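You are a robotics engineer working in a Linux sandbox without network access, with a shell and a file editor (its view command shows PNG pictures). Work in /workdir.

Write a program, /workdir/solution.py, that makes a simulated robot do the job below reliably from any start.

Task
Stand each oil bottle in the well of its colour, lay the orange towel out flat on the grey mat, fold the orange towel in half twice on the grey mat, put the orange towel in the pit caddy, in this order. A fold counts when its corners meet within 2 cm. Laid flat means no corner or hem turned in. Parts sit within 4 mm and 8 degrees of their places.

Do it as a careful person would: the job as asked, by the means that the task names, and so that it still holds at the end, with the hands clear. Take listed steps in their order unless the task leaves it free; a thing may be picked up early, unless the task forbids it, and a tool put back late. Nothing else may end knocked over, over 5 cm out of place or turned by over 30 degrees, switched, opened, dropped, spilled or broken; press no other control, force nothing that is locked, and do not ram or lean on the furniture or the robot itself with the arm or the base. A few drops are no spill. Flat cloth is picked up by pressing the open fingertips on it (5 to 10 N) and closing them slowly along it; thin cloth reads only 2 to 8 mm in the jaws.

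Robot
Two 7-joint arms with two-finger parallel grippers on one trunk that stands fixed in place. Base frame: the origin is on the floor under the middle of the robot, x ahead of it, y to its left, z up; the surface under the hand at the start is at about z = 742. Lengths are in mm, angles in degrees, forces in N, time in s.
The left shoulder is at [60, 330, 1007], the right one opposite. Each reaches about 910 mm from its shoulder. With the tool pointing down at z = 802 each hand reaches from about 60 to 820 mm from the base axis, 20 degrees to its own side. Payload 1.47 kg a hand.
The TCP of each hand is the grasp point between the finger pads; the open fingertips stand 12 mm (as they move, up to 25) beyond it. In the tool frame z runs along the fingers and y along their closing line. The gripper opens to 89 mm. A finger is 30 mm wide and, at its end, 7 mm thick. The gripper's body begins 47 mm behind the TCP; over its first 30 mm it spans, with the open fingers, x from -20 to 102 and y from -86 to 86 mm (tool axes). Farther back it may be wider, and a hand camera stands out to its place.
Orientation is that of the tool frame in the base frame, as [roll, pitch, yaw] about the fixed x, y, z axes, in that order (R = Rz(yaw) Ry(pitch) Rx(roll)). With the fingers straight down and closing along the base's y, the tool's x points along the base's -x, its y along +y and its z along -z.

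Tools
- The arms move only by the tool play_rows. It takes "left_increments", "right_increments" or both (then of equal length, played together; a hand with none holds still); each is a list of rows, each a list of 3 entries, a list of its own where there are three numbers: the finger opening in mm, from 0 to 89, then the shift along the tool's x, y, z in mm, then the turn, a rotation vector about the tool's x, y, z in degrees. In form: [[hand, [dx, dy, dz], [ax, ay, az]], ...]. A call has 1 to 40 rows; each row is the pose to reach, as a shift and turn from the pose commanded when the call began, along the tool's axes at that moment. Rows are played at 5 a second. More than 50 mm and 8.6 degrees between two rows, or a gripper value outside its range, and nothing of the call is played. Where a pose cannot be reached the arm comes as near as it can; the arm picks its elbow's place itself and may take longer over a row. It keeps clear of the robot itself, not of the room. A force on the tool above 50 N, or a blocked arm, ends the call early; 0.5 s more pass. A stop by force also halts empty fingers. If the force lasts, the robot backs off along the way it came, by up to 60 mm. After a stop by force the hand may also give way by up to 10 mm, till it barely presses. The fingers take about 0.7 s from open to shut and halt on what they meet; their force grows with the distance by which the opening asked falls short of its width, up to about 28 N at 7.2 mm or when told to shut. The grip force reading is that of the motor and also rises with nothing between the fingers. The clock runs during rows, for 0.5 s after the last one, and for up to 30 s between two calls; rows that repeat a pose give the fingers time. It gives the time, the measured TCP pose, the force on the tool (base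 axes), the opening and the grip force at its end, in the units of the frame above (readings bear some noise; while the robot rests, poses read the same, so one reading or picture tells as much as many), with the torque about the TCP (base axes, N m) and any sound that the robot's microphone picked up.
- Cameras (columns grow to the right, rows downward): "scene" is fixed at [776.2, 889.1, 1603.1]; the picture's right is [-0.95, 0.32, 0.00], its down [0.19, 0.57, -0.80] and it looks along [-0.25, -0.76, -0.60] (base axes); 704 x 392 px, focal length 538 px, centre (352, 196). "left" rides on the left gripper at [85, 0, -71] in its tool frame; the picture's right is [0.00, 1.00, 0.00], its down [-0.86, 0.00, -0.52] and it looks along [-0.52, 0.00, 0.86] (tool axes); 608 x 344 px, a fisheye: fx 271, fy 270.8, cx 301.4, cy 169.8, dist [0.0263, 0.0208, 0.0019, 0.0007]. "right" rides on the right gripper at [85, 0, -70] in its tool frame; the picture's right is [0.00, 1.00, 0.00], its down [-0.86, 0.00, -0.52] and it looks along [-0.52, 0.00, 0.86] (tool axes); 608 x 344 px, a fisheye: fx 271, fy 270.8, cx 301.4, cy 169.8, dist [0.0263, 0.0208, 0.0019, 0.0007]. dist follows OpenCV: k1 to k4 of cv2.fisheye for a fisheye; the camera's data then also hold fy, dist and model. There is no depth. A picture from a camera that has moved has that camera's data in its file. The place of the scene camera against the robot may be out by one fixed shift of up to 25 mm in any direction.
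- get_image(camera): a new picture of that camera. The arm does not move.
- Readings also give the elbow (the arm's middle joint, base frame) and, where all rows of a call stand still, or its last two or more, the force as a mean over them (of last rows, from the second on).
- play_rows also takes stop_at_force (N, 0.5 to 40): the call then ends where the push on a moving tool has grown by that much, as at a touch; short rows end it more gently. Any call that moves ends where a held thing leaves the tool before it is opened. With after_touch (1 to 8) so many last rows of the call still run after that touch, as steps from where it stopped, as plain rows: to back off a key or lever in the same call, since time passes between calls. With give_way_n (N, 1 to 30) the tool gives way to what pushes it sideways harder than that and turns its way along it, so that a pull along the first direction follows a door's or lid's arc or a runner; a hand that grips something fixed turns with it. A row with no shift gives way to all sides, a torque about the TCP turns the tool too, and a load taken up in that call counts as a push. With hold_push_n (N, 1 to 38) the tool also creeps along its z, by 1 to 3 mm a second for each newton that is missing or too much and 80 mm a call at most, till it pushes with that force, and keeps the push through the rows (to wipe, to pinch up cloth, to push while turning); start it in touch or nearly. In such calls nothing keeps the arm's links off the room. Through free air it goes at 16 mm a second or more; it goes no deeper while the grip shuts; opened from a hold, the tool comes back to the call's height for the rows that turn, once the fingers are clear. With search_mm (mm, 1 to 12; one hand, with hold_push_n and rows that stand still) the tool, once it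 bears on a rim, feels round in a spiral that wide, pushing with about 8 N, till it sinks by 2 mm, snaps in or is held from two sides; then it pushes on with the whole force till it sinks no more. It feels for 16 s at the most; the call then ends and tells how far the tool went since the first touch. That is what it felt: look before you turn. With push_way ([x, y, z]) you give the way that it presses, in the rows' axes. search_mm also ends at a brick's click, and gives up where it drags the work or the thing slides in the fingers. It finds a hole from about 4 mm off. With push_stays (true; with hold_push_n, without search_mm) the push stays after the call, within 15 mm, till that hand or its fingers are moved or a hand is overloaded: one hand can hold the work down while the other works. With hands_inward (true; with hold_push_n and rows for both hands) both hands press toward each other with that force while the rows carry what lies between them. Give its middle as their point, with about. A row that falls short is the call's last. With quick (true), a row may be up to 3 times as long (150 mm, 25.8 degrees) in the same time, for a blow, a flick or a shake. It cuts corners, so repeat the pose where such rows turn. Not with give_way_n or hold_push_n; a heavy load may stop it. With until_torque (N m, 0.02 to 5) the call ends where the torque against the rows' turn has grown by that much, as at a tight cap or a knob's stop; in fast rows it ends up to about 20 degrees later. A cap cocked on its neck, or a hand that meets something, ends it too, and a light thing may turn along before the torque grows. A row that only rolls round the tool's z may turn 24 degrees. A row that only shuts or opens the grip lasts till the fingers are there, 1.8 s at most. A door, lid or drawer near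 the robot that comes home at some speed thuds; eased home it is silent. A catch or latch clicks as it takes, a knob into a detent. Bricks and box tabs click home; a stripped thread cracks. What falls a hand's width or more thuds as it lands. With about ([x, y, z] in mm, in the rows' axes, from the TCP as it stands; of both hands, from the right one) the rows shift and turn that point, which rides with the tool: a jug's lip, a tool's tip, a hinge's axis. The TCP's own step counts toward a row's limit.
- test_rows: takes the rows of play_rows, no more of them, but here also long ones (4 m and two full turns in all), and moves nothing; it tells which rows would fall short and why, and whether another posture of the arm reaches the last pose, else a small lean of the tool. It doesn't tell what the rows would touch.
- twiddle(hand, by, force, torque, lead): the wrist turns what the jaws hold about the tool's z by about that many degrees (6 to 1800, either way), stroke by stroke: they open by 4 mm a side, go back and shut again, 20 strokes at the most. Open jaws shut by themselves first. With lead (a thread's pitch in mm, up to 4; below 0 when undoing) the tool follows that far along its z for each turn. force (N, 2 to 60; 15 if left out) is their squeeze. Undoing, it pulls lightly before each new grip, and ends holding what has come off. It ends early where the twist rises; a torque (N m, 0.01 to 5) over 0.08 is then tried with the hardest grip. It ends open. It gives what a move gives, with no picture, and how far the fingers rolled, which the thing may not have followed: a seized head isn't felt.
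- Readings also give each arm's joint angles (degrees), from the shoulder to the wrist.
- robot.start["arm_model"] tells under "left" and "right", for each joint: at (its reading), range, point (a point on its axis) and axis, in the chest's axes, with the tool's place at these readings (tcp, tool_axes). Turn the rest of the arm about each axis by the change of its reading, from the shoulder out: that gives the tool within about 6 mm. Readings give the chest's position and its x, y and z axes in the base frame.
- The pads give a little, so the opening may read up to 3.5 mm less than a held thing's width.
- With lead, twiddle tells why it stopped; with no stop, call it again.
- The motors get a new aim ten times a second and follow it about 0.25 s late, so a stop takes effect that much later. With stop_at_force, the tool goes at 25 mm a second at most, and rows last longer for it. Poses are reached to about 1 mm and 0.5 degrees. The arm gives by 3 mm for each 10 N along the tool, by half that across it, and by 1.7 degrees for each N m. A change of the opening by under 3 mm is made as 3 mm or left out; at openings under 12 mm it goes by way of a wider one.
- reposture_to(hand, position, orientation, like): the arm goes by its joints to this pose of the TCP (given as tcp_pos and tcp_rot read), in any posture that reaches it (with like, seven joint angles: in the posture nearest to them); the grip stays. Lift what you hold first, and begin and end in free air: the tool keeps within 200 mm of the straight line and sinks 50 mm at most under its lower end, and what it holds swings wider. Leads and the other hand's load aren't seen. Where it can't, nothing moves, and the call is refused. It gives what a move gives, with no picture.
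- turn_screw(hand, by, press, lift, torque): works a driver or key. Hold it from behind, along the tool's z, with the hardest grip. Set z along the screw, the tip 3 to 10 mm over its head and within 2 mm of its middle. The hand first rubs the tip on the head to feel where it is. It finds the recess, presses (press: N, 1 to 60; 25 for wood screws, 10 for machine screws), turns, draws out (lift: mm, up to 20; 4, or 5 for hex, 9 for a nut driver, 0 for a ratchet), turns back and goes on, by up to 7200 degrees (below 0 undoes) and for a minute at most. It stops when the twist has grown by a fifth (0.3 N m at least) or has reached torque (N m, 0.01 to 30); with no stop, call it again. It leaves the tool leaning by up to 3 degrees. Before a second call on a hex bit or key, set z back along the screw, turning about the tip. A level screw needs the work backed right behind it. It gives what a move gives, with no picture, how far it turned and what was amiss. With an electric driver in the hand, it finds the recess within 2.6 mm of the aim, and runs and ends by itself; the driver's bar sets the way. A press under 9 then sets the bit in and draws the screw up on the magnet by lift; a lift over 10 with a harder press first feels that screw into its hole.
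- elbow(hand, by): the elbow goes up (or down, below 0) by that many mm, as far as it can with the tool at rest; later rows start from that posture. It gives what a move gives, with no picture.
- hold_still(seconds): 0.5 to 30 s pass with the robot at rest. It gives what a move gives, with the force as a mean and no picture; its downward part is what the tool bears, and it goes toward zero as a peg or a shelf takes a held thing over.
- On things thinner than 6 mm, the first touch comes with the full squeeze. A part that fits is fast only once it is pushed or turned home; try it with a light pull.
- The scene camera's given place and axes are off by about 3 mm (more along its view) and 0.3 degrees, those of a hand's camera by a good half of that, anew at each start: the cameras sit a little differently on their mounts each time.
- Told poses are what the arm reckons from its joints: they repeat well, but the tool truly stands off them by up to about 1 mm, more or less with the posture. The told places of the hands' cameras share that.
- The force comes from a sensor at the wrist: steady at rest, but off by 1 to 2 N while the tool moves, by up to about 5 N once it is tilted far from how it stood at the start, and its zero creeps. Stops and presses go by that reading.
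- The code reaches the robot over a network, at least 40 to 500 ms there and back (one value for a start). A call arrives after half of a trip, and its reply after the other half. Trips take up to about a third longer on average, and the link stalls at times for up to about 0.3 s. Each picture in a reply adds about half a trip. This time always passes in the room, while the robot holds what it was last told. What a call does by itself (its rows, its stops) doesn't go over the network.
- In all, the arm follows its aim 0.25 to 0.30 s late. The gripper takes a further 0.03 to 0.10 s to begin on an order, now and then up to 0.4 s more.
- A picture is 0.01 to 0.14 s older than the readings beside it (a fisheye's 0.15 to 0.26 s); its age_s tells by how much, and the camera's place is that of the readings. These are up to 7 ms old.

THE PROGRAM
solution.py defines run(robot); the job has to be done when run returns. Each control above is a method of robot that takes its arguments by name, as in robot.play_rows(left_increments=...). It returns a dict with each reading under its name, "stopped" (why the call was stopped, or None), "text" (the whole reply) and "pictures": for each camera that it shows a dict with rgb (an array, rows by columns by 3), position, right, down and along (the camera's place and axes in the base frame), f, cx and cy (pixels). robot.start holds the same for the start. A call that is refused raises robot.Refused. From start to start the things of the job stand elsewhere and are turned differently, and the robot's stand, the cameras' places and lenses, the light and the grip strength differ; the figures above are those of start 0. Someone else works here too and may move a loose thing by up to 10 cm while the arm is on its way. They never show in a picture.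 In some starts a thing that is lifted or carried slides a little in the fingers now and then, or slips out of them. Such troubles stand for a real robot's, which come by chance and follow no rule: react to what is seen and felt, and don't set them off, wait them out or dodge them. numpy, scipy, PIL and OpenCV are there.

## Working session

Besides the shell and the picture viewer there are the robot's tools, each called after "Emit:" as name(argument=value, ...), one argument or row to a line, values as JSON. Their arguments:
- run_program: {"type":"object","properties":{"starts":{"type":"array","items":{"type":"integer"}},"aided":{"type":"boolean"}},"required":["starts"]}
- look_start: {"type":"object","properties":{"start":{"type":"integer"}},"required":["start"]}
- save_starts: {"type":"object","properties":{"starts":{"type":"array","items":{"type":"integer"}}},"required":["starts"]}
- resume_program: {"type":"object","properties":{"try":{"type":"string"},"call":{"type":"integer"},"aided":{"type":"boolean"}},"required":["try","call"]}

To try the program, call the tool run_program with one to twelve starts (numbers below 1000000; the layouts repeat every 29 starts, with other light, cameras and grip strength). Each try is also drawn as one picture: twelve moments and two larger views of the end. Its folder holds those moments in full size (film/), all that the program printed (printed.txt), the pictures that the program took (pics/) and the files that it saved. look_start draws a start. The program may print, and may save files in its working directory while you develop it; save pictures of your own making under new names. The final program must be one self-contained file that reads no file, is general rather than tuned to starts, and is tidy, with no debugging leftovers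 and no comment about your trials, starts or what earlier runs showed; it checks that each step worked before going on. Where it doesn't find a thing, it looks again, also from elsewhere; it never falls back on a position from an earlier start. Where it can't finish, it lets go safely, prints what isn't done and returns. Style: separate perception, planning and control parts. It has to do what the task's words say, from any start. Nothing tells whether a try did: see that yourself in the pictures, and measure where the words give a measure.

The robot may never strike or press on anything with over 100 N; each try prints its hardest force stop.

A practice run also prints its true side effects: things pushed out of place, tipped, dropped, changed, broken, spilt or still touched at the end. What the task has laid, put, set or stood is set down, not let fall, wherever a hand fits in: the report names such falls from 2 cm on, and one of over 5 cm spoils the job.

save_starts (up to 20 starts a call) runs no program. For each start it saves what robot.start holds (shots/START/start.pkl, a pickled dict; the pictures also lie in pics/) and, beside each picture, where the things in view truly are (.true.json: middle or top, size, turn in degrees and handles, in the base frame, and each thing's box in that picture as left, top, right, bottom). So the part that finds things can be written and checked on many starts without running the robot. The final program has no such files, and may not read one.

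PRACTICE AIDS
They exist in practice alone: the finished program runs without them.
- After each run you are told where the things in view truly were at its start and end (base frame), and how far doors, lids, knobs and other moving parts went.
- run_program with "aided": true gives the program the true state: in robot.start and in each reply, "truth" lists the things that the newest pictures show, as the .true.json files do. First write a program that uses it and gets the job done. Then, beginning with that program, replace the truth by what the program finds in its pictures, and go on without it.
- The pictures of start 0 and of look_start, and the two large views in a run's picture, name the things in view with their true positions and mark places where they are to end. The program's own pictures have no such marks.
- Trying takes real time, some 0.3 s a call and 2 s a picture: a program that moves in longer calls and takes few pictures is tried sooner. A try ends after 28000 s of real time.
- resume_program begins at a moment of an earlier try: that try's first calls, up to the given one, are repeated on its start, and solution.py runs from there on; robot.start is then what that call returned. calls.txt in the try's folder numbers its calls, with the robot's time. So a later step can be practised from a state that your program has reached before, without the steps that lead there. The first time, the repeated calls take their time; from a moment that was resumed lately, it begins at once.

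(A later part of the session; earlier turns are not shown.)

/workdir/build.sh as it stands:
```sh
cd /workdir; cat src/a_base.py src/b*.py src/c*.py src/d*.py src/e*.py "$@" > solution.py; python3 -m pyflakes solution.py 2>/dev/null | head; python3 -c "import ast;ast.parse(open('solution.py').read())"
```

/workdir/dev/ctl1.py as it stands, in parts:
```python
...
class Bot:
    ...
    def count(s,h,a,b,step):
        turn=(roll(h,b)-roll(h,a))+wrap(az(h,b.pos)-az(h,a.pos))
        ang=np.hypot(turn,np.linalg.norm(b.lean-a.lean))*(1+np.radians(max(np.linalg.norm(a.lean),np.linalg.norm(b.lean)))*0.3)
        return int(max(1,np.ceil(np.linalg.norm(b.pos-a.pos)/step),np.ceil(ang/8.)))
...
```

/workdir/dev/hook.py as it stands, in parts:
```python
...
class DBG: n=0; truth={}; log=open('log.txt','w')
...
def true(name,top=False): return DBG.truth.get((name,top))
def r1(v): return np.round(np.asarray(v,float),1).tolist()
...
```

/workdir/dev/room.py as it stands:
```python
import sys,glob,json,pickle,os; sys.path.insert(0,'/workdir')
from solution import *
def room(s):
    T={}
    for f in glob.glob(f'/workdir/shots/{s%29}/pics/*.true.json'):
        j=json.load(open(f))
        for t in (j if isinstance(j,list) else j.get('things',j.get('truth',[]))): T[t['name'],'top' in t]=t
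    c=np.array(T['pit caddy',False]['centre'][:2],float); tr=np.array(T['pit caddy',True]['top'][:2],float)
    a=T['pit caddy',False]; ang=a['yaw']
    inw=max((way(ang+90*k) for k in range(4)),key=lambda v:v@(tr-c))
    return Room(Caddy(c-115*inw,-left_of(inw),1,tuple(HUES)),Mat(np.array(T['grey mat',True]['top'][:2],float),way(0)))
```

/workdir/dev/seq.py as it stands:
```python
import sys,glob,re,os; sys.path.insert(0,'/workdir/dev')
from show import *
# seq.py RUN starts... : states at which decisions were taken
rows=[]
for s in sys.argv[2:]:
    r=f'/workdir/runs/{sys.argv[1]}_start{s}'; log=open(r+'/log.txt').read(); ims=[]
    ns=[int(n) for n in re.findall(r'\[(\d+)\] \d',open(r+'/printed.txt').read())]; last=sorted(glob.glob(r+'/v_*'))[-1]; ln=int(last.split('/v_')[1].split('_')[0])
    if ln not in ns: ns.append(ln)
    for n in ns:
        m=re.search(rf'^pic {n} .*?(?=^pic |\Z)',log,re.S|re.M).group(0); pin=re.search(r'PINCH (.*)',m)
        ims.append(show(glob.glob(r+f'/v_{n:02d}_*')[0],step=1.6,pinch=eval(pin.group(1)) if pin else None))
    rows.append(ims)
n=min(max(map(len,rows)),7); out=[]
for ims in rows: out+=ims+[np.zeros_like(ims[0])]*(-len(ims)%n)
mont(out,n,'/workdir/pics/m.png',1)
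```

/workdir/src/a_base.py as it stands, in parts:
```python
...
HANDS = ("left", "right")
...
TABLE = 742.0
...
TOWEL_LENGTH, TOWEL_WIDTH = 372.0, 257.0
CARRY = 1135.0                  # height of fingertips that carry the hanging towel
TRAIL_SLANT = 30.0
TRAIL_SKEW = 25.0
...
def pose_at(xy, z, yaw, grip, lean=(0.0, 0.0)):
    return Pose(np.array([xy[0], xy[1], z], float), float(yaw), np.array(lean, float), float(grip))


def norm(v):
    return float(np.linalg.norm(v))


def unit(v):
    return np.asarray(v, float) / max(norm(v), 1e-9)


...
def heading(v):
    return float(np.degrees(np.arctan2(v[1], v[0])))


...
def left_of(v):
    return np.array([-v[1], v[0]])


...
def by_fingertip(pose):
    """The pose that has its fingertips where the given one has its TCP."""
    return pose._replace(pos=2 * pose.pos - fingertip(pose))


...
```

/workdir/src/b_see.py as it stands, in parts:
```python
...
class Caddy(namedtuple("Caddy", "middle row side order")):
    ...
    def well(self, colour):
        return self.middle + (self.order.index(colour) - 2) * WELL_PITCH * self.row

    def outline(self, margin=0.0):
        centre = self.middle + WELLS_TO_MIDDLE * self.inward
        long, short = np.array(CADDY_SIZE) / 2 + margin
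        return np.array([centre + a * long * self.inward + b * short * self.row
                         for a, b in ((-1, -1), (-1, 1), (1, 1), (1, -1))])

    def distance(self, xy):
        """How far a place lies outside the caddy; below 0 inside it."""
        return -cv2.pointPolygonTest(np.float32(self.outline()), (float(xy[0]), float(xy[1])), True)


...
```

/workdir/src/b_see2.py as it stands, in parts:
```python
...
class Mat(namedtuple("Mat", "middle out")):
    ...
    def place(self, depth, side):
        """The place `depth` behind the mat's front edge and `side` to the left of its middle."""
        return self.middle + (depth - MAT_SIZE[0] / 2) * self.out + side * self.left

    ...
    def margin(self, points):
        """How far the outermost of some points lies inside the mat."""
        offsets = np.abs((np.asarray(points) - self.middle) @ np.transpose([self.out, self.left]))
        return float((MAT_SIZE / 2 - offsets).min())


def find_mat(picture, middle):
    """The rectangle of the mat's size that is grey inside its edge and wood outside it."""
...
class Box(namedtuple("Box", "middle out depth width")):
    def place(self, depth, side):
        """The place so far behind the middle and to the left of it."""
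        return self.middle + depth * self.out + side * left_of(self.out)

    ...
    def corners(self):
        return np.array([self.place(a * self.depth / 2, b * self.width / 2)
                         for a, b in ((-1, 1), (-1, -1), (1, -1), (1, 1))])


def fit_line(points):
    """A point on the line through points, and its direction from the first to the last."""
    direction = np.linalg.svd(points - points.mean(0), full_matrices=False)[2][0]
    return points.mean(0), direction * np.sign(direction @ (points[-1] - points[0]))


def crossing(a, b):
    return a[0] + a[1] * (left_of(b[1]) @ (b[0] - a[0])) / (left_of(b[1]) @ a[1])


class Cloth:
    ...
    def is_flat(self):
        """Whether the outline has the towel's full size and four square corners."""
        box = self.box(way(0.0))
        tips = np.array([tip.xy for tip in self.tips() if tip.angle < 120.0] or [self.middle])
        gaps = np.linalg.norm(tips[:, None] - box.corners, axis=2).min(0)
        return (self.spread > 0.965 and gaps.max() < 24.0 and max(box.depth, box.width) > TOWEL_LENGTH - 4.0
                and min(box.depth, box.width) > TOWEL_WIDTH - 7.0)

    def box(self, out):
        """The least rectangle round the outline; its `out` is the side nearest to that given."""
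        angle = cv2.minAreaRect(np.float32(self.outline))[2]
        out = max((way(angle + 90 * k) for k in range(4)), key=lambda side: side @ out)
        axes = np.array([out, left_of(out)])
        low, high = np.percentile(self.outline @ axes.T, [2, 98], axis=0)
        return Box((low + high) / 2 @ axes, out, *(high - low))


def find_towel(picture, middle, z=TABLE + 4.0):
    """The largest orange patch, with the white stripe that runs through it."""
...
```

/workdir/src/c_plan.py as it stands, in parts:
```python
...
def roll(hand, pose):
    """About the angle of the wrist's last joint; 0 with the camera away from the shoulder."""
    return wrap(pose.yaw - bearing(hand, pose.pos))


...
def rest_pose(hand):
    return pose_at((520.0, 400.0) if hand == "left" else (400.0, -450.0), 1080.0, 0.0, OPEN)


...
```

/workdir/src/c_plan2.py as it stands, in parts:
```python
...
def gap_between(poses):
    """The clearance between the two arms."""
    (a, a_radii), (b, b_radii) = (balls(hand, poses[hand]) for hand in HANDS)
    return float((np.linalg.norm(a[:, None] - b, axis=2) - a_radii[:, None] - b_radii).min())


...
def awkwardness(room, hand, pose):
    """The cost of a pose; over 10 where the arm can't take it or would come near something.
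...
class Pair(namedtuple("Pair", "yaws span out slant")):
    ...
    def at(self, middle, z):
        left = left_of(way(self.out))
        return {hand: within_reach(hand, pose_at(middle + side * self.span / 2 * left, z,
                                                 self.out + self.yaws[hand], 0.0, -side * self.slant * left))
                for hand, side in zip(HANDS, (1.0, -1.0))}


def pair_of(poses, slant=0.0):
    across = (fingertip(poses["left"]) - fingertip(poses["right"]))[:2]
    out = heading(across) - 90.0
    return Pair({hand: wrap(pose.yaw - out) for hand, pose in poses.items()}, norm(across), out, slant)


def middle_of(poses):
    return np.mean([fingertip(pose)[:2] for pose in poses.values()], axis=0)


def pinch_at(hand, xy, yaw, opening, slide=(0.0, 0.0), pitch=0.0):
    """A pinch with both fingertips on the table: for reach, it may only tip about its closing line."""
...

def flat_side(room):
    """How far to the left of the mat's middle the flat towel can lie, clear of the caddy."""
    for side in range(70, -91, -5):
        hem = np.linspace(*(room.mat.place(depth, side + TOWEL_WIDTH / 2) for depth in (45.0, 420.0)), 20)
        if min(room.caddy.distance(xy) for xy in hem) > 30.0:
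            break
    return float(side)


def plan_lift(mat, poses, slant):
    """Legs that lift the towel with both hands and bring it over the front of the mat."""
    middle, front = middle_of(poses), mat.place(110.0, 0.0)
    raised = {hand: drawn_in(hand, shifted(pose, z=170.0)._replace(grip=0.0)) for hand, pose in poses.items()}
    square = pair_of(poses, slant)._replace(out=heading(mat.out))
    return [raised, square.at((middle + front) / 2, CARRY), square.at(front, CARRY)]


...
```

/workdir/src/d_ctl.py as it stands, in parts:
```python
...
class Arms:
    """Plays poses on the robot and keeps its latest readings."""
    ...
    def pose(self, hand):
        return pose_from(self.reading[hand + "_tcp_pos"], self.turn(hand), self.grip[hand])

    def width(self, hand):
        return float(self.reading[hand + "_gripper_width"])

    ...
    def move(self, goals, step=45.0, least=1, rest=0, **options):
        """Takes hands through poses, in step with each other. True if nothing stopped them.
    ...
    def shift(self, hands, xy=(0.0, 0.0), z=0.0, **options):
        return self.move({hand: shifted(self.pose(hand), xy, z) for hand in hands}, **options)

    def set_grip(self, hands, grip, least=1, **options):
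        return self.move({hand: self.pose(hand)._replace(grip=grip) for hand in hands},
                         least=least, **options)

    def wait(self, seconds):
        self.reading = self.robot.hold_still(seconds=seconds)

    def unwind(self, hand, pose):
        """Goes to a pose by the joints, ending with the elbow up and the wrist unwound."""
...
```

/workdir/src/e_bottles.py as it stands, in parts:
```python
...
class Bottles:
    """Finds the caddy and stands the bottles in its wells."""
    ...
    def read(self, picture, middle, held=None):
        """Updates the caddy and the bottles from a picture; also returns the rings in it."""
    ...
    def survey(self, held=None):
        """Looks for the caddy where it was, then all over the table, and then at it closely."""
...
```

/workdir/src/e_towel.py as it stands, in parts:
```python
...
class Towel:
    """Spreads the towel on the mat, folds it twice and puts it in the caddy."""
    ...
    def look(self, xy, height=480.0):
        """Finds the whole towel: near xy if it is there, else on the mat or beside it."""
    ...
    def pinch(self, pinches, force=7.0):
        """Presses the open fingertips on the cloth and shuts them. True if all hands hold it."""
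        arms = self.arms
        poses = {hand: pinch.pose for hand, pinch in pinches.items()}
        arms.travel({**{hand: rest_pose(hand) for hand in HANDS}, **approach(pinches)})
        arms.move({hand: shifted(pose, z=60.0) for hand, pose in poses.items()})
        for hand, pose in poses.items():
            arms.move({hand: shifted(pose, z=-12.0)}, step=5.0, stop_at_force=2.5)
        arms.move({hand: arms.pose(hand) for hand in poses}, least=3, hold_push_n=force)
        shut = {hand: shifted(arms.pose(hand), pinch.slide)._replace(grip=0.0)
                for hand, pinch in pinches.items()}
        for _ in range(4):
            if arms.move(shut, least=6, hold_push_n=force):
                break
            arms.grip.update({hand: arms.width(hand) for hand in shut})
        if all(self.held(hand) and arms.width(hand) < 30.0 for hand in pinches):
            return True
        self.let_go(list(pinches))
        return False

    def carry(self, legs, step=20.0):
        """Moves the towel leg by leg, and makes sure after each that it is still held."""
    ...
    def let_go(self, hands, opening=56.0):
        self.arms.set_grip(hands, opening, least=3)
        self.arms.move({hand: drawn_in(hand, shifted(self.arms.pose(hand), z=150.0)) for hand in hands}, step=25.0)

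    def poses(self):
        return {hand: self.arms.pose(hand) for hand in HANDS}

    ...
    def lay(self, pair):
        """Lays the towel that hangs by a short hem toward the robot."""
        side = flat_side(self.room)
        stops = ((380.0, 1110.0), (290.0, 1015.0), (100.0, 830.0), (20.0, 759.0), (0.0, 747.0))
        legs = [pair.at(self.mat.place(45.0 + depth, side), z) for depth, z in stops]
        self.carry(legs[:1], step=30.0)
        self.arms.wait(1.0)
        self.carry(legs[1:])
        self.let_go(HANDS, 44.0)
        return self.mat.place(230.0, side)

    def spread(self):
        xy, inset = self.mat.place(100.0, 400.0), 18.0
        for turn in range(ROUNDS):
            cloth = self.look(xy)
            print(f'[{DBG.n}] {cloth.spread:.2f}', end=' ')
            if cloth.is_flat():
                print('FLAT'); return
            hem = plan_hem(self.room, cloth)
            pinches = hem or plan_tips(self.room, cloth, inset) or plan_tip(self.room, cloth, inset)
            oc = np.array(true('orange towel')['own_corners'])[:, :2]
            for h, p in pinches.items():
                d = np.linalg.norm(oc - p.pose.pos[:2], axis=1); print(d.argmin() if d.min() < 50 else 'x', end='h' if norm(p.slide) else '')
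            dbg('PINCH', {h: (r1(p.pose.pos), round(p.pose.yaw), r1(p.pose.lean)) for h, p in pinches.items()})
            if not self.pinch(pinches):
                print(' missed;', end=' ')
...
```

```bash
cd /workdir; grep -B5 -A2 "limit at 50" runs/039_start19/log.txt | cut -c1-330; grep -h "!!" runs/039_start*/log.txt | head -20;  python3 - <<'E'
import re
for s in (6,7,8,10,13,14,17,19,22):
    L=open(f'/workdir/runs/039_start{s}/log.txt').read()
    e=[(int(m[0]),int(m[1]),int(m[2])) for m in re.findall(r' e\[(-?\d+), (-?\d+), (-?\d+)\]',L)]
    print(s,sorted(e)[0],L.count(' repo '),end='; ')
E
python3 dev/seq.py 039 13 22 19
```

```text
   . 25.7 play l16 [237.6, 158.0, 917.2] F[0.1, 0.2, -0.2] w42.0/0.0 q[20, -48, 23, 161, 18, 66, 52] e[-121, 375, 1239] r16 [315.2, -51.6, 917.0] F[0.2, -0.1, 0.0] w57.7/0.1 q[27, -15, 20, 140, 6, 54, -80] e[27, -326, 1302]   
   . 27.2 play l3 [236.8, 156.0, 827.2] F[0.0, 0.2, -0.1] w42.0/0.0 q[21, -35, 28, 170, 24, 43, 52] e[-68, 353, 1274] r3 [315.5, -52.9, 826.8] F[0.0, 0.2, 0.0] w57.7/0.1 q[26, -4, 21, 147, 2, 37, -78] e[79, -299, 1303]   
   . 30.7 play l15 [237.1, 155.8, 770.5] F[0.1, 0.9, 2.5] w42.0/0.1 q[19, -18, 33, 173, 24, 24, 52] e[4, 319, 1299] {'stop_at_force': 2.5} stopped in row 14 (left hand): the force on the tool changed by as much as was asked;  now lies on the row's line, as far along as the tool got 
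   . 34.5 play r15 [316.2, -52.0, 763.5] F[-0.5, 0.0, 1.8] w55.3/0.6 q[26, 8, 20, 148, -6, 25, -72] e[133, -273, 1290] {'stop_at_force': 2.5} stopped in row 15 (right hand): the force on the tool changed by as much as was asked;  now lies on the row's line, as far along as the tool got 
   . 35.8 play l3 [237.9, 154.6, 769.0] F[0.3, 0.5, 4.7] w42.3/0.7 q[19, -18, 33, 173, 24, 24, 52] e[6, 318, 1300] r3 [316.3, -51.8, 763.2] F[-1.1, -0.2, 7.0] w56.0/1.8 q[26, 8, 20, 148, -6, 25, -71] e[134, -273, 1290] {'hold_push_n': 7.0}  
   . 37.1 play l6 [242.1, 149.1, 771.3] F[0.4, 0.1, 2.9] w14.7/5.2 q[19, -17, 33, 172, 24, 23, 52] e[9, 316, 1299] r6 [311.5, -55.1, 766.3] F[0.7, 0.3, 3.4] w18.5/0.1 q[26, 7, 20, 148, -5, 27, -72] e[129, -275, 1291] {'hold_push_n': 7.0} stopped in row 4 (right hand): the force on the tool passed its limit at 50 N (the readings 
   . 39.0 play l6 [244.6, 140.9, 770.5] F[-1.4, 3.0, 8.8] w11.9/21.2 q[17, -15, 35, 170, 22, 23, 54] e[19, 310, 1301] r6 [314.2, -52.5, 766.7] F[-4.4, -2.1, 8.5] w8.4/19.5 q[26, 7, 20, 148, -6, 26, -72] e[130, -275, 1290] {'hold_push_n': 7.0}  
   . 40.9 play l6 [243.8, 139.6, 937.0] F[0.1, 0.5, 0.2] w11.9/21.8 q[20, -45, 24, 156, 18, 67, 54] e[-110, 367, 1247] r6 [315.2, -52.9, 933.8] F[-0.2, 0.3, -0.5] w8.0/18.8 q[26, -16, 20, 139, 7, 57, -82] e[20, -330, 1301]   
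   !! off left [-0.8, -2.2, -8.2] 0.6 stretch 637 roll 10
   !! off left [-0.2, 0.1, -11.1] 0.0 stretch 552 roll 69
   !! off right [-4.1, 5.7, -7.9] 1.2 stretch 602 roll 74
   !! off left [-2.3, -1.1, -7.7] 0.3 stretch 638 roll 19
   !! off left [-0.1, 0.2, -8.0] 0.8 stretch 638 roll 50
6 (-78, -339, 1271) 2; 7 (-86, -409, 1253) 2; 8 (-95, 400, 1250) 2; 10 (-73, 322, 1272) 2; 13 (-28, -362, 1289) 2; 14 (-52, -329, 1283) 2; 17 (-55, 312, 1281) 2; 19 (-121, 375, 1239) 2; 22 (-120, 224, 1218) 2; 
```

View /workdir/pics/m.png

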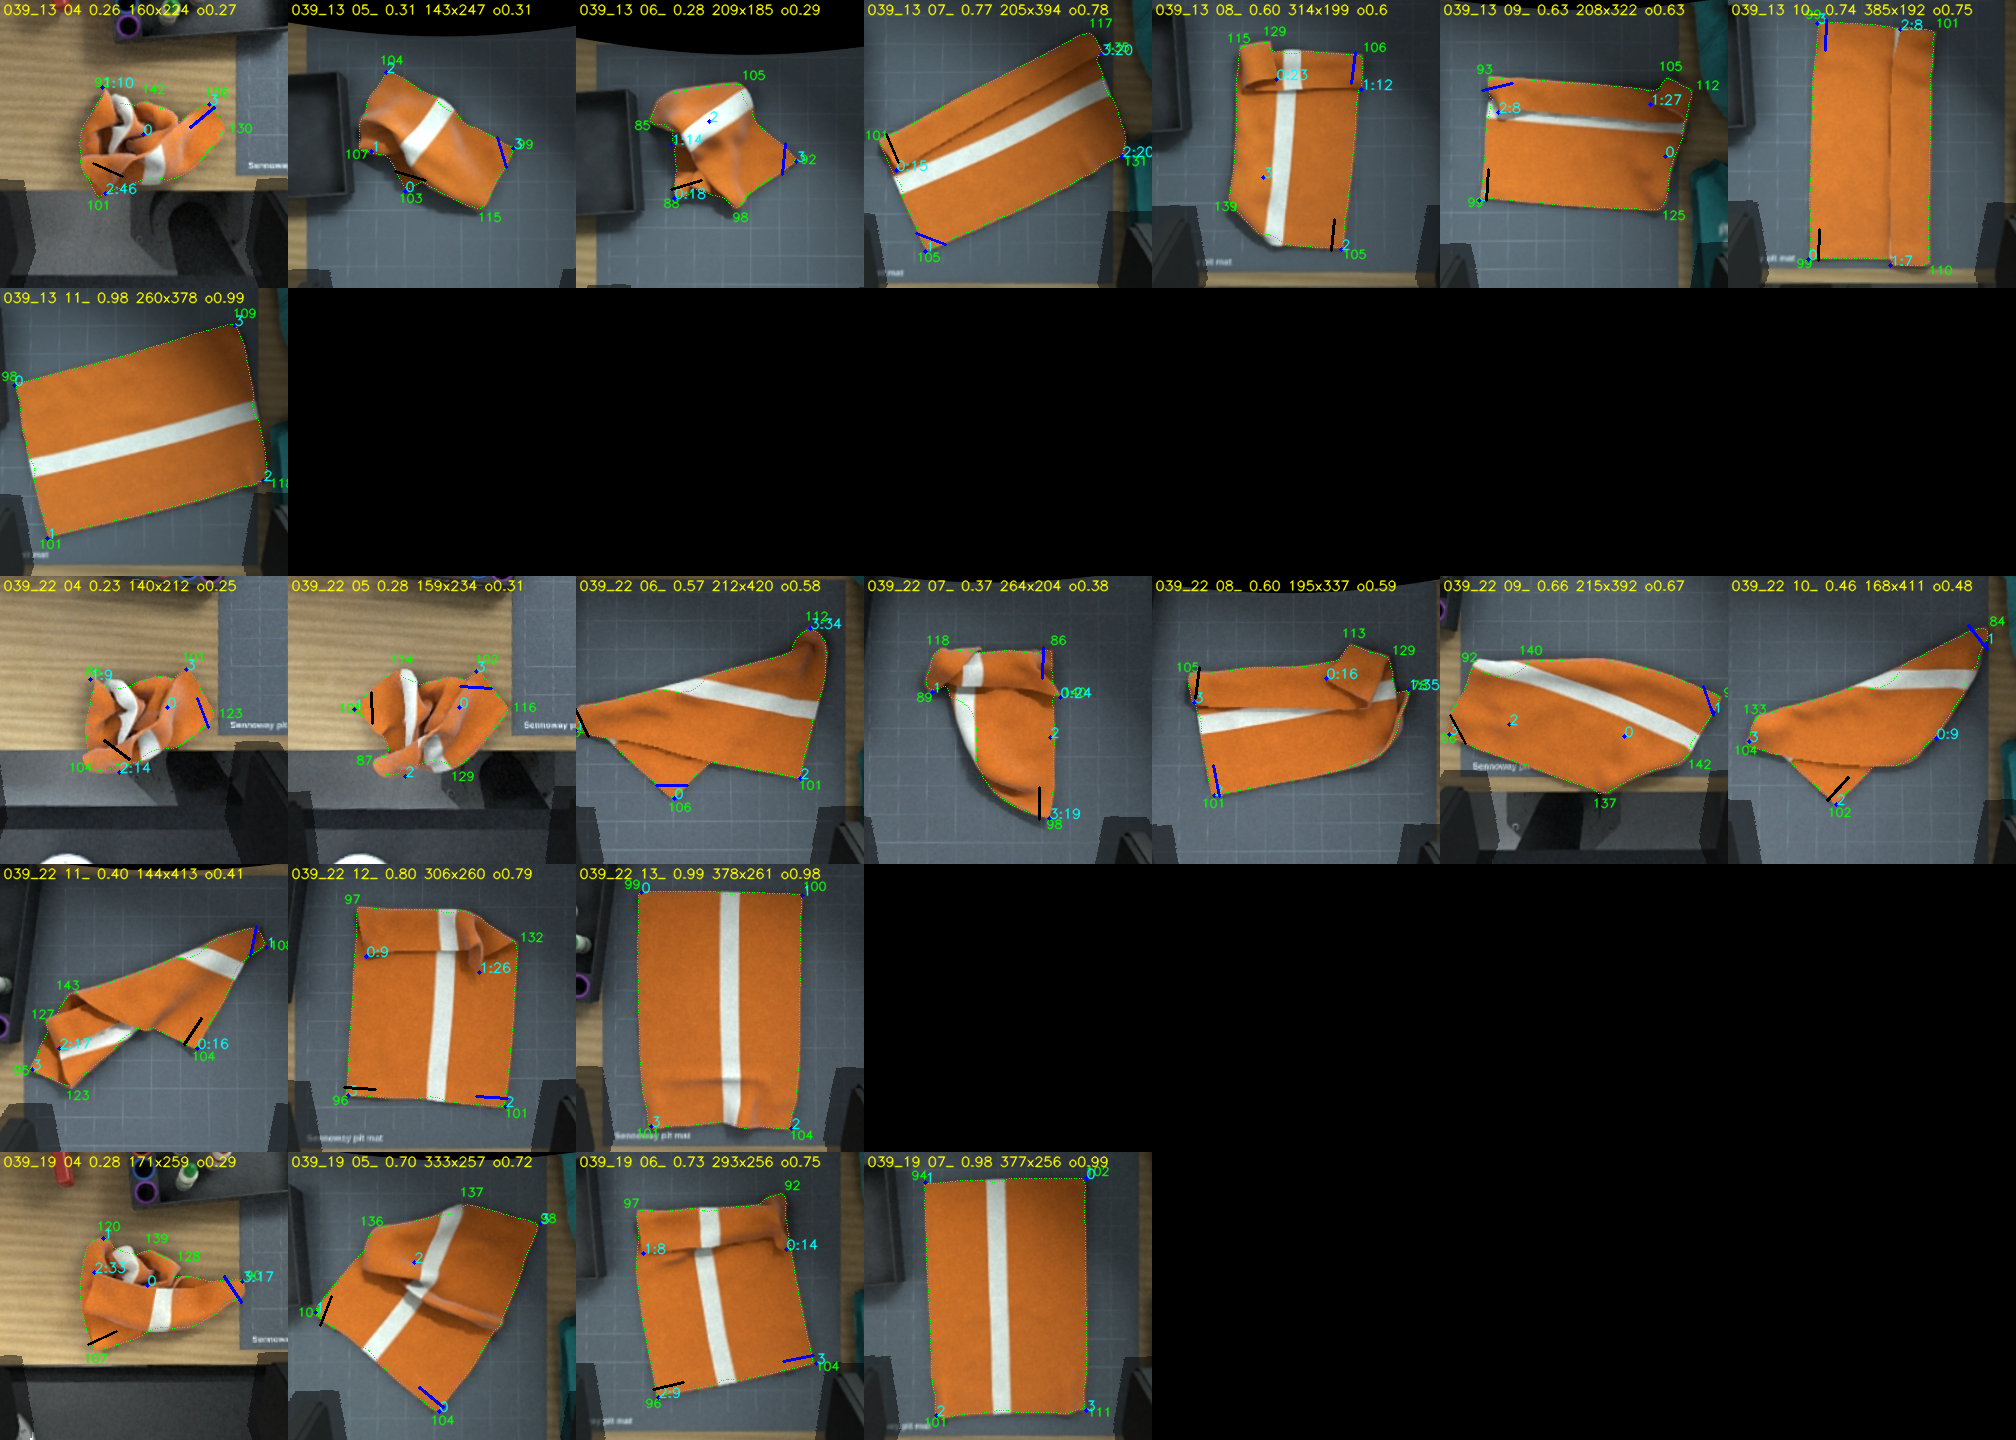

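```bash
cd /workdir; sed -n '/def pinch2/,$p' dev/ctl1.py; echo ------; cat dev/e9.py; echo -----; cat dev/e14.py; echo ----; cat dev/e16.py
```

```text
def pinch2(b,spots,opening=44,force=7,hover=790,rows=4):
    b.move(**{h:[P(xy,hover+60,yaw,opening,lean),P(xy,hover,yaw,opening,lean)] for h,(xy,yaw,lean) in spots.items()})
    b.move(**{h:P(xy,745,yaw,opening,lean) for h,(xy,yaw,lean) in spots.items()},step=5,stop_at_force=2.5)
    b.move(**{h:b.pose(h) for h in spots},rows=3,hold_push_n=force)
    print([ (b.last[h+'_tcp_pos'][2],b.last[h+'_force'][2]) for h in spots])
    b.move(**{h:b.pose(h)._replace(grip=0) for h in spots},rows=rows,hold_push_n=force)
    print('pinch',b.last['time'],[ (b.last[h+'_tcp_pos'][2],b.last[h+'_force'][2]) for h in spots],grips(b))
def pinch2(b,spots,opening=44,force=7,hover=790,rows=4,shift={}):
    b.move(**{h:[P(xy,hover+60,yaw,opening,lean),P(xy,hover,yaw,opening,lean)] for h,(xy,yaw,lean) in spots.items()})
    b.move(**{h:P(xy,745,yaw,opening,lean) for h,(xy,yaw,lean) in spots.items()},step=5,stop_at_force=2.5)
    b.move(**{h:b.pose(h) for h in spots},rows=2,hold_push_n=force)
    b.move(**{h:b.pose(h)._replace(grip=0,pos=b.pose(h).pos+np.r_[shift.get(h,(0,0)),0]) for h in spots},rows=rows,hold_push_n=force)
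    print('pinch',b.last['time'],[ (b.last[h+'_tcp_pos'],b.last[h+'_force']) for h in spots],grips(b))
def flip(b,h,src,dst,opening=44,force=8,inset=27,short=4,side=0,lean=45,apex=0.78,zend=790,pics=True,shift=True):
    """src: middle of the edge that moves, dst: middle of the edge it goes to"""
    u=unit(dst-src); L=np.linalg.norm(dst-src); n=np.array([-u[1],u[0]])
    yaw=pick_yaw(h,src,heading(u))
    p=src+u*inset; sh=u*(opening/2-4) if shift else u*0
    pinch2(b,{h:(p,yaw,(0,0))},opening=opening,force=force,rows=6,shift={h:sh})
    if pics: b.pic(h,'grip')
    a=inset+opening/2; r=L/2-a; mid=src+u*L/2
    path=[]
    for t in (0.2,0.35,0.5,0.65,0.8,0.92,1.0):
        l=lean*np.clip((t-0.35)/0.55,0,1)
        s=-r*np.cos(np.pi*t)-short*t; z=745+(zend-18-745)*t+apex*r*np.sin(np.pi*t)
        tip=mid+u*s+n*side*t
        path.append(P(tip+u*25*np.sin(np.radians(l)),z+25*np.cos(np.radians(l)),yaw,0,-u*l))
    b.move(**{h:path[:3]},step=15)
    if pics: b.pic('scene','hang');b.pic(h)
    b.move(**{h:path[3:]},step=15)
    if pics: b.pic('scene','laid')
    print(grips(b))
    b.move(**{h:b.pose(h)._replace(grip=opening)},rows=3)
    b.move(**{h:b.pose(h)._replace(pos=b.pose(h).pos+np.r_[u*40,45])},step=15)
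def look(h,pt,dist,yaw=None,tilt=21,limit=625):
    a=az(h,pt); yaw=a if yaw is None else yaw
    for extra in range(0,70,2):
        lean=tilt*way(yaw)+extra*way(a)
        R=rot(P(pt,0,yaw,89,lean)); ray=R.apply([-np.sin(np.radians(21)),0,np.cos(np.radians(21))])
        pos=np.asarray(pt,float)-dist*ray-R.apply([85,0,-71])
        p=P(pos[:2],pos[2],yaw,89,lean)
        if stretch(h,p)<limit: break
    return p
------
def run(robot):
    b=Bot(robot)
    b.pic('right'); m=np.array([565,-305,741]); x0=m[0]-247+70; y=m[1]+30
    c=b.corners()[:,:2]
    ml=(c[1]+c[2])/2+[0,3]; mr=(c[0]+c[3])/2+[0,-3]
    u=unit(ml-mr); v=np.array([u[1],-u[0]]); yaw=heading(-u)
    pl=ml-u*20; pr=mr+u*20
    b.move(left=P(pl,940,yaw,44),right=P(pr,940,yaw,44))
    pinch2(b,{'left':(pl,yaw,(0,0)),'right':(pr,yaw,(0,0))},opening=44)
    b.pic('right','grip'); b.pic('left')
    Y=dict(yl=-90,yr=-90); w=np.linalg.norm(pl-pr); mid=(pl+pr)/2
    b.move(**two(mid[0],mid[1],975,w,**Y),step=20)
    b.move(**two(x0+200,y,965,w,**Y),step=20)
    b.last=robot.hold_still(seconds=1)
    b.pic('scene','hang');b.pic('right')
    both(b,[two(x0+x,y,z,w,**Y) for x,z in [(160,920),(100,865),(20,792),(0,775)]],step=15)
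    b.pic('right','laid'); print(grips(b))
    release(b,opening=30)
    b.move(left=reach('left',(400,300),1000,89),right=view('right',(x0+100,y),300))
    b.pic('right','laid')
-----
def run(robot):
    b=Bot(robot)
    b.pic('right')
    c=b.corners()[:,:2]
    u=unit(c[1]+c[2]-c[0]-c[3]); v=np.array([u[1],-u[0]])
    dst=(c[1]+c[2])/2-v*70; src=(c[0]+c[3])/2-v*70
    flip(b,'right',src,dst,force=9,short=4,inset=25,lean=50)
    b.move(right=view('right',dst-u*60,280))
    b.pic('right','laid')
----
def run(robot):
    b=Bot(robot)
    b.pic('right')
    u=np.array([-1,0.]); p=np.array([377+36,-212.]); yaw=-90
    pinch2(b,{'right':(p,yaw,(0,0))},opening=64,force=10,rows=8,hover=810)
    b.pic('right','grip')
    b.move(right=[P(p-u*20,840,yaw,0),P(p-u*70,900,yaw,0),P(p-u*90,960,yaw,0)],step=15)
    b.last=robot.hold_still(seconds=1)
    b.pic('scene','hang'); b.pic('right'); print(grips(b))
    q=p+[40,-100]
    b.move(right=P(q-u*120,950,yaw,0),step=25)
    b.move(right=[P(q+u*s,z,yaw,0,-u*l) for s,z,l in [(-110,915,5),(-70,865,15),(-30,822,25),(0,790,25)]],step=12)
    b.pic('scene','down')
    b.move(right=b.pose('right')._replace(grip=60),rows=5)
    b.move(right=P(q+u*15,880,yaw,60),step=15)
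    b.move(right=view('right',q-u*50,280))
    b.pic('right','laid')
```

```bash
cd /workdir; python3 - <<'E'
b=open('src/b_see2.py').read()
b=b.replace('''    def box(self, out):''','''    def corners(self, box):
        """Where the lines along the four sides meet: near left, near right, far right, far left."""
        ends, lines = box.corners, []
        for start, end in zip(ends, np.roll(ends, -1, 0)):
            along, across = ((self.outline - start) @ axis for axis in (unit(end - start), left_of(unit(end - start))))
            lines.append(fit_line(self.outline[(np.abs(along / norm(end - start) - 0.5) < 0.36) & (np.abs(across) < 40.0)]))
        return np.array([crossing(lines[k - 1], lines[k]) for k in range(4)])

    def box(self, out):''')
b=b.replace('''    """A point on the line through points, and its direction from the first to the last."""
    direction = np.linalg.svd(points - points.mean(0), full_matrices=False)[2][0]
    return points.mean(0), direction * np.sign(direction @ (points[-1] - points[0]))''','''    """A point on the line through points, and its direction."""
    return points.mean(0), np.linalg.svd(points - points.mean(0), full_matrices=False)[2][0]''')
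open('src/b_see2.py','w').write(b)
c=open('src/c_plan2.py').read()
i,j=c.index('def flat_side'),c.index('def plan_lift')
c=c[:i]+'''def clear_side(room, length):
    """How far to the left of the mat's middle a length of the towel can lie, clear of the caddy."""
    wells = np.array([room.caddy.well(colour) for colour in room.caddy.order])
    for side in range(70, -91, -5):
        hem = np.linspace(*(room.mat.place(FRONT + depth, side + TOWEL_WIDTH / 2) for depth in (0.0, length)), 20)
        if (min(room.caddy.distance(xy) for xy in hem) > 30.0
                and np.linalg.norm(hem[:11, None] - wells, axis=2).min() > 90.0):
            break
    return float(side)


'''+c[j:]
open('src/c_plan2.py','w').write(c)
a=open('src/a_base.py').read()
a=a.replace("TRAIL_SLANT =","FRONT = 45.0                    # how far behind the mat's front edge the towel is laid\nTRAIL_SLANT =")
open('src/a_base.py','w').write(a)
t=open('src/e_towel.py').read()
t=t.replace("side = flat_side(self.room)","side = clear_side(self.room, TOWEL_LENGTH)").replace("self.mat.place(45.0 + depth, side)","self.mat.place(FRONT + depth, side)")
t=t.replace('''        self.let_go(HANDS, 44.0)
''','''        wider = pair._replace(span=pair.span + 36.0).at(self.mat.place(FRONT, side), stops[-1][1])
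        self.arms.move({hand: pose._replace(grip=44.0) for hand, pose in wider.items()}, least=6)
        self.let_go(HANDS, 44.0)
''')
t=t.replace("if arms.move(shut, least=6, hold_push_n=force)","if arms.move(shut, least=9, hold_push_n=force)")
t=t.replace('''            if cloth.is_flat():
''','''            if cloth.is_flat() and lies_ready(self.room, cloth):
''')
t+='''
    def fold_across(self):
        """Lifts the towel by the middles of its long hems and lays it down doubled."""
        pinches = plan_halving(self.room, self.cloth)
        if not self.pinch(pinches):
            raise Slipped
        print('(%.0f,%.0f)' % tuple(self.arms.width(h) for h in HANDS), end='')
        up, down = plan_doubling(self.room, self.poses())
        self.carry(up)
        self.arms.wait(1.0)
        self.carry(down, step=15.0)
        self.let_go(HANDS, 30.0)
        return middle_of(down[-1]) + TOWEL_LENGTH / 4 * self.mat.out

    def fold_along(self):
        """Turns the left edge of the doubled towel over onto the right one."""
        pinch, legs, middle = plan_turnover(self.room, self.cloth)
        if not self.pinch({"right": pinch}, 9.0):
            raise Slipped
        print('(%.0f)' % self.arms.width('right'), end='')
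        self.carry(legs, step=15.0)
        self.arms.set_grip(["right"], 44.0, least=3)
        self.arms.shift(["right"], -40.0 * self.mat.left, 45.0, step=15.0)
        self.arms.shift(["right"], z=100.0)
        return middle
'''
open('src/e_towel.py','w').write(t)
E
cat > src/c_plan3.py <<'E'


# ----------------------------------------------------------------------- folding the towel

def lies_ready(room, cloth):
    """Whether the flat towel lies lengthwise on the mat, where the hands can fold it."""
    box = cloth.box(room.mat.out)
    return (box.depth > box.width and box.out @ room.mat.out > 0.97 and room.mat.margin(cloth.outline) > 3.0
            and plan_halving(room, cloth) is not None)


def plan_halving(room, cloth):
    """Pinches that raise a ridge across the middle of the flat towel."""
    box = cloth.box(room.mat.out)
    near_left, near_right, far_right, far_left = cloth.corners(box)
    left = (near_left + far_left) / 2 + (SKEW - BIAS) * box.out
    right = (near_right + far_right) / 2 - (SKEW + BIAS) * box.out
    across = unit(left - right)
    options = [[(awkwardness(room, hand, pinch.pose), pinch)
                for pinch in (pinch_at(hand, xy, heading(across) + turn, 44.0) for turn in (0.0, 180.0))]
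               for hand, xy in (("left", left - 20.0 * across), ("right", right + 20.0 * across))]
    plans = [(cost + more, {"left": a, "right": b}) for (cost, a), (more, b) in product(*options)
             if max(cost, more) < 6.0 and gap_between({"left": a.pose, "right": b.pose}) > 18.0]
    return min(plans, key=lambda entry: entry[0])[1] if plans else None


def plan_doubling(room, poses):
    """Legs that lift the ridge till both halves hang, and legs that lay them down together."""
    pair, side = pair_of(poses), clear_side(room, TOWEL_LENGTH / 2 + 20.0)
    square = pair._replace(out=heading(room.mat.out))
    stops = ((200.0, 198.0), (160.0, 153.0), (100.0, 98.0), (20.0, 25.0), (0.0, 8.0))
    legs = [square.at(room.mat.place(FRONT + 15.0 + depth, side), TABLE + z) for depth, z in stops]
    return [pair.at(middle_of(poses), TABLE + 208.0), legs[0]], legs[1:]


def plan_turnover(room, cloth):
    """The right hand's pinch on the left edge, its arc to the right edge, and the packet's middle."""
    box = cloth.box(room.mat.out)
    near_left, near_right, far_right, far_left = cloth.corners(box)
    start, end = far_left + 70.0 * unit(near_left - far_left), far_right + 70.0 * unit(near_right - far_right)
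    over, inset, opening = -left_of(box.out), 25.0, 44.0
    end = start + over * ((end - start) @ over)
    yaw = heading(box.out)
    pinch = pinch_at("right", start + inset * over, yaw, opening, 18.0 * over)
    radius, legs = norm(end - start) / 2 - inset - opening / 2, []
    for share in (0.2, 0.35, 0.5, 0.65, 0.8, 0.92, 1.0):
        xy = (start + end) / 2 - over * (radius * np.cos(np.pi * share) + SHORT * share)
        z = TABLE + 3.0 + 27.0 * share + 0.78 * radius * np.sin(np.pi * share)
        lean = -50.0 * np.clip((share - 0.35) / 0.55, 0.0, 1.0) * over
        legs.append({"right": by_fingertip(pose_at(xy, z, yaw, 0.0, lean + pinch.pose.lean))})
    return pinch, legs, box.place(0.0, -box.width / 4)
E
cat > dev/e40.py <<'E'
ROUNDS=12; BIAS=4.; SKEW=0.; SHORT=9.
def report(T,tag):
    c=np.array(true('orange towel')['own_corners'],float); box=T.cloth.box(T.mat.out); q=T.cloth.corners(box)
    d=[norm(q[3]-q[0]),norm(q[2]-q[1]),norm(q[0]-q[1]),norm(q[3]-q[2])]
    print(tag,f'[{DBG.n}] box {box.depth:.0f}x{box.width:.0f} {T.cloth.spread:.2f} sides',np.int32(np.round(d)).tolist(),end=' ')
    return c
def run(robot):
    global SKEW,SHORT
    A=Arms(robot)
    A.unwind('right',rest_pose('right')); A.unwind('left',rest_pose('left'))
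    B=Bottles(A); B.survey()
    T=Towel(A,B.caddy); T.find_mat(); T.spread()
    c=report(T,'flat'); o=sorted(range(4),key=lambda i:c[i,0]); nl,nr=sorted(o[:2],key=lambda i:-c[i,1]); fl,fr=sorted(o[2:],key=lambda i:-c[i,1])
    q=T.cloth.corners(T.cloth.box(T.mat.out))
    print('near',round(norm(c[nl]-c[nr])),'err',r1((q[[0,1,2,3]]-c[[nl,nr,fr,fl],:2]).mean(0)))
    if T.mat.middle[1]>-180: SKEW,SHORT=-2.6,5.
    T.look(T.fold_across(),380.)
    c=report(T,f'F1 {SKEW}'); print('L',(c[nl]-c[fl]).tolist(),'R',(c[nr]-c[fr]).tolist())
    T.look(T.fold_along(),330.)
    c=report(T,'F2'); print('2:',(c[nr]-c[fr]).tolist(),'3:',(c[nl]-c[fr]).tolist(),'4:',(c[fl]-c[fr]).tolist(),'max',round(max(norm(a-b) for a,b in combinations(c,2))))
E
sh build.sh dev/e40.py dev/hook.py; cd /tmp; python3 - <<'E'
import sys; sys.path.insert(0,'/workdir/dev')
from show import *
from room import room
print([(s,clear_side(room(s),372),clear_side(room(s),206)) for s in range(29)])
for s,n in ((6,7),(7,7),(13,11),(19,7)):
    p=pickle.load(open(glob.glob(f'/workdir/runs/039_start{s}/v_{n:02d}_*')[0],'rb'))['pic']; c=find_towel(p,p['position'][:2]); R=room(s)
    print(lies_ready(R,c),c.corners(c.box(R.mat.out)).round().tolist())
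P=plan_halving(R,c); print(P); print(plan_doubling(R,{h:p.pose for h,p in P.items()})[1][-1]); print(plan_turnover(R,c)[1][-1])
E
```

```text
[(0, 60.0, 70.0), (1, -55.0, 70.0), (2, -50.0, 5.0), (3, 60.0, 70.0), (4, -40.0, -20.0), (5, 70.0, 70.0), (6, 0.0, 70.0), (7, -25.0, -25.0), (8, 70.0, 70.0), (9, 65.0, 70.0), (10, 5.0, 10.0), (11, 70.0, 70.0), (12, -65.0, 70.0), (13, 0.0, 0.0), (14, -45.0, -15.0), (15, -50.0, -35.0), (16, 20.0, 70.0), (17, 70.0, 70.0), (18, 20.0, 60.0), (19, -20.0, -20.0), (20, 70.0, 70.0), (21, -20.0, 15.0), (22, 45.0, 70.0), (23, 15.0, 70.0), (24, 10.0, 70.0), (25, 65.0, 70.0), (26, -35.0, 15.0), (27, 70.0, 70.0), (28, 55.0, 70.0)]
True [[304.0, 27.0], [314.0, -220.0], [685.0, -230.0], [683.0, 32.0]]
True [[249.0, -155.0], [259.0, -403.0], [636.0, -394.0], [621.0, -134.0]]
False [[414.0, -107.0], [505.0, -464.0], [760.0, -415.0], [657.0, -55.0]]
True [[256.0, -210.0], [257.0, -454.0], [633.0, -451.0], [625.0, -193.0]]
{'left': Pinch(pose=Pose(pos=array([ 436.53748593, -221.69843019,  767.        ]), yaw=271.201636578072, lean=array([ 0., -0.]), grip=44.0), slide=array([0., 0.])), 'right': Pinch(pose=Pose(pos=array([ 440.96865832, -432.9521953 ,  767.        ]), yaw=271.201636578072, lean=array([ 0., -0.]), grip=44.0), slide=array([0., 0.]))}
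{'left': Pose(pos=array([ 278.        , -219.34988339,  775.        ]), yaw=-90.0, lean=array([ 0., -0.]), grip=0.0), 'right': Pose(pos=array([ 283.87457336, -433.36239411,  774.14814566]), yaw=-90.0, lean=array([-13.6185651 ,   6.28766131]), grip=0.0)}
{'right': Pose(pos=array([ 561.39240202, -415.0066264 ,  788.06969024]), yaw=1.7421106100082397, lean=array([-1.52004407, 49.97688932]), grip=0.0)}
```

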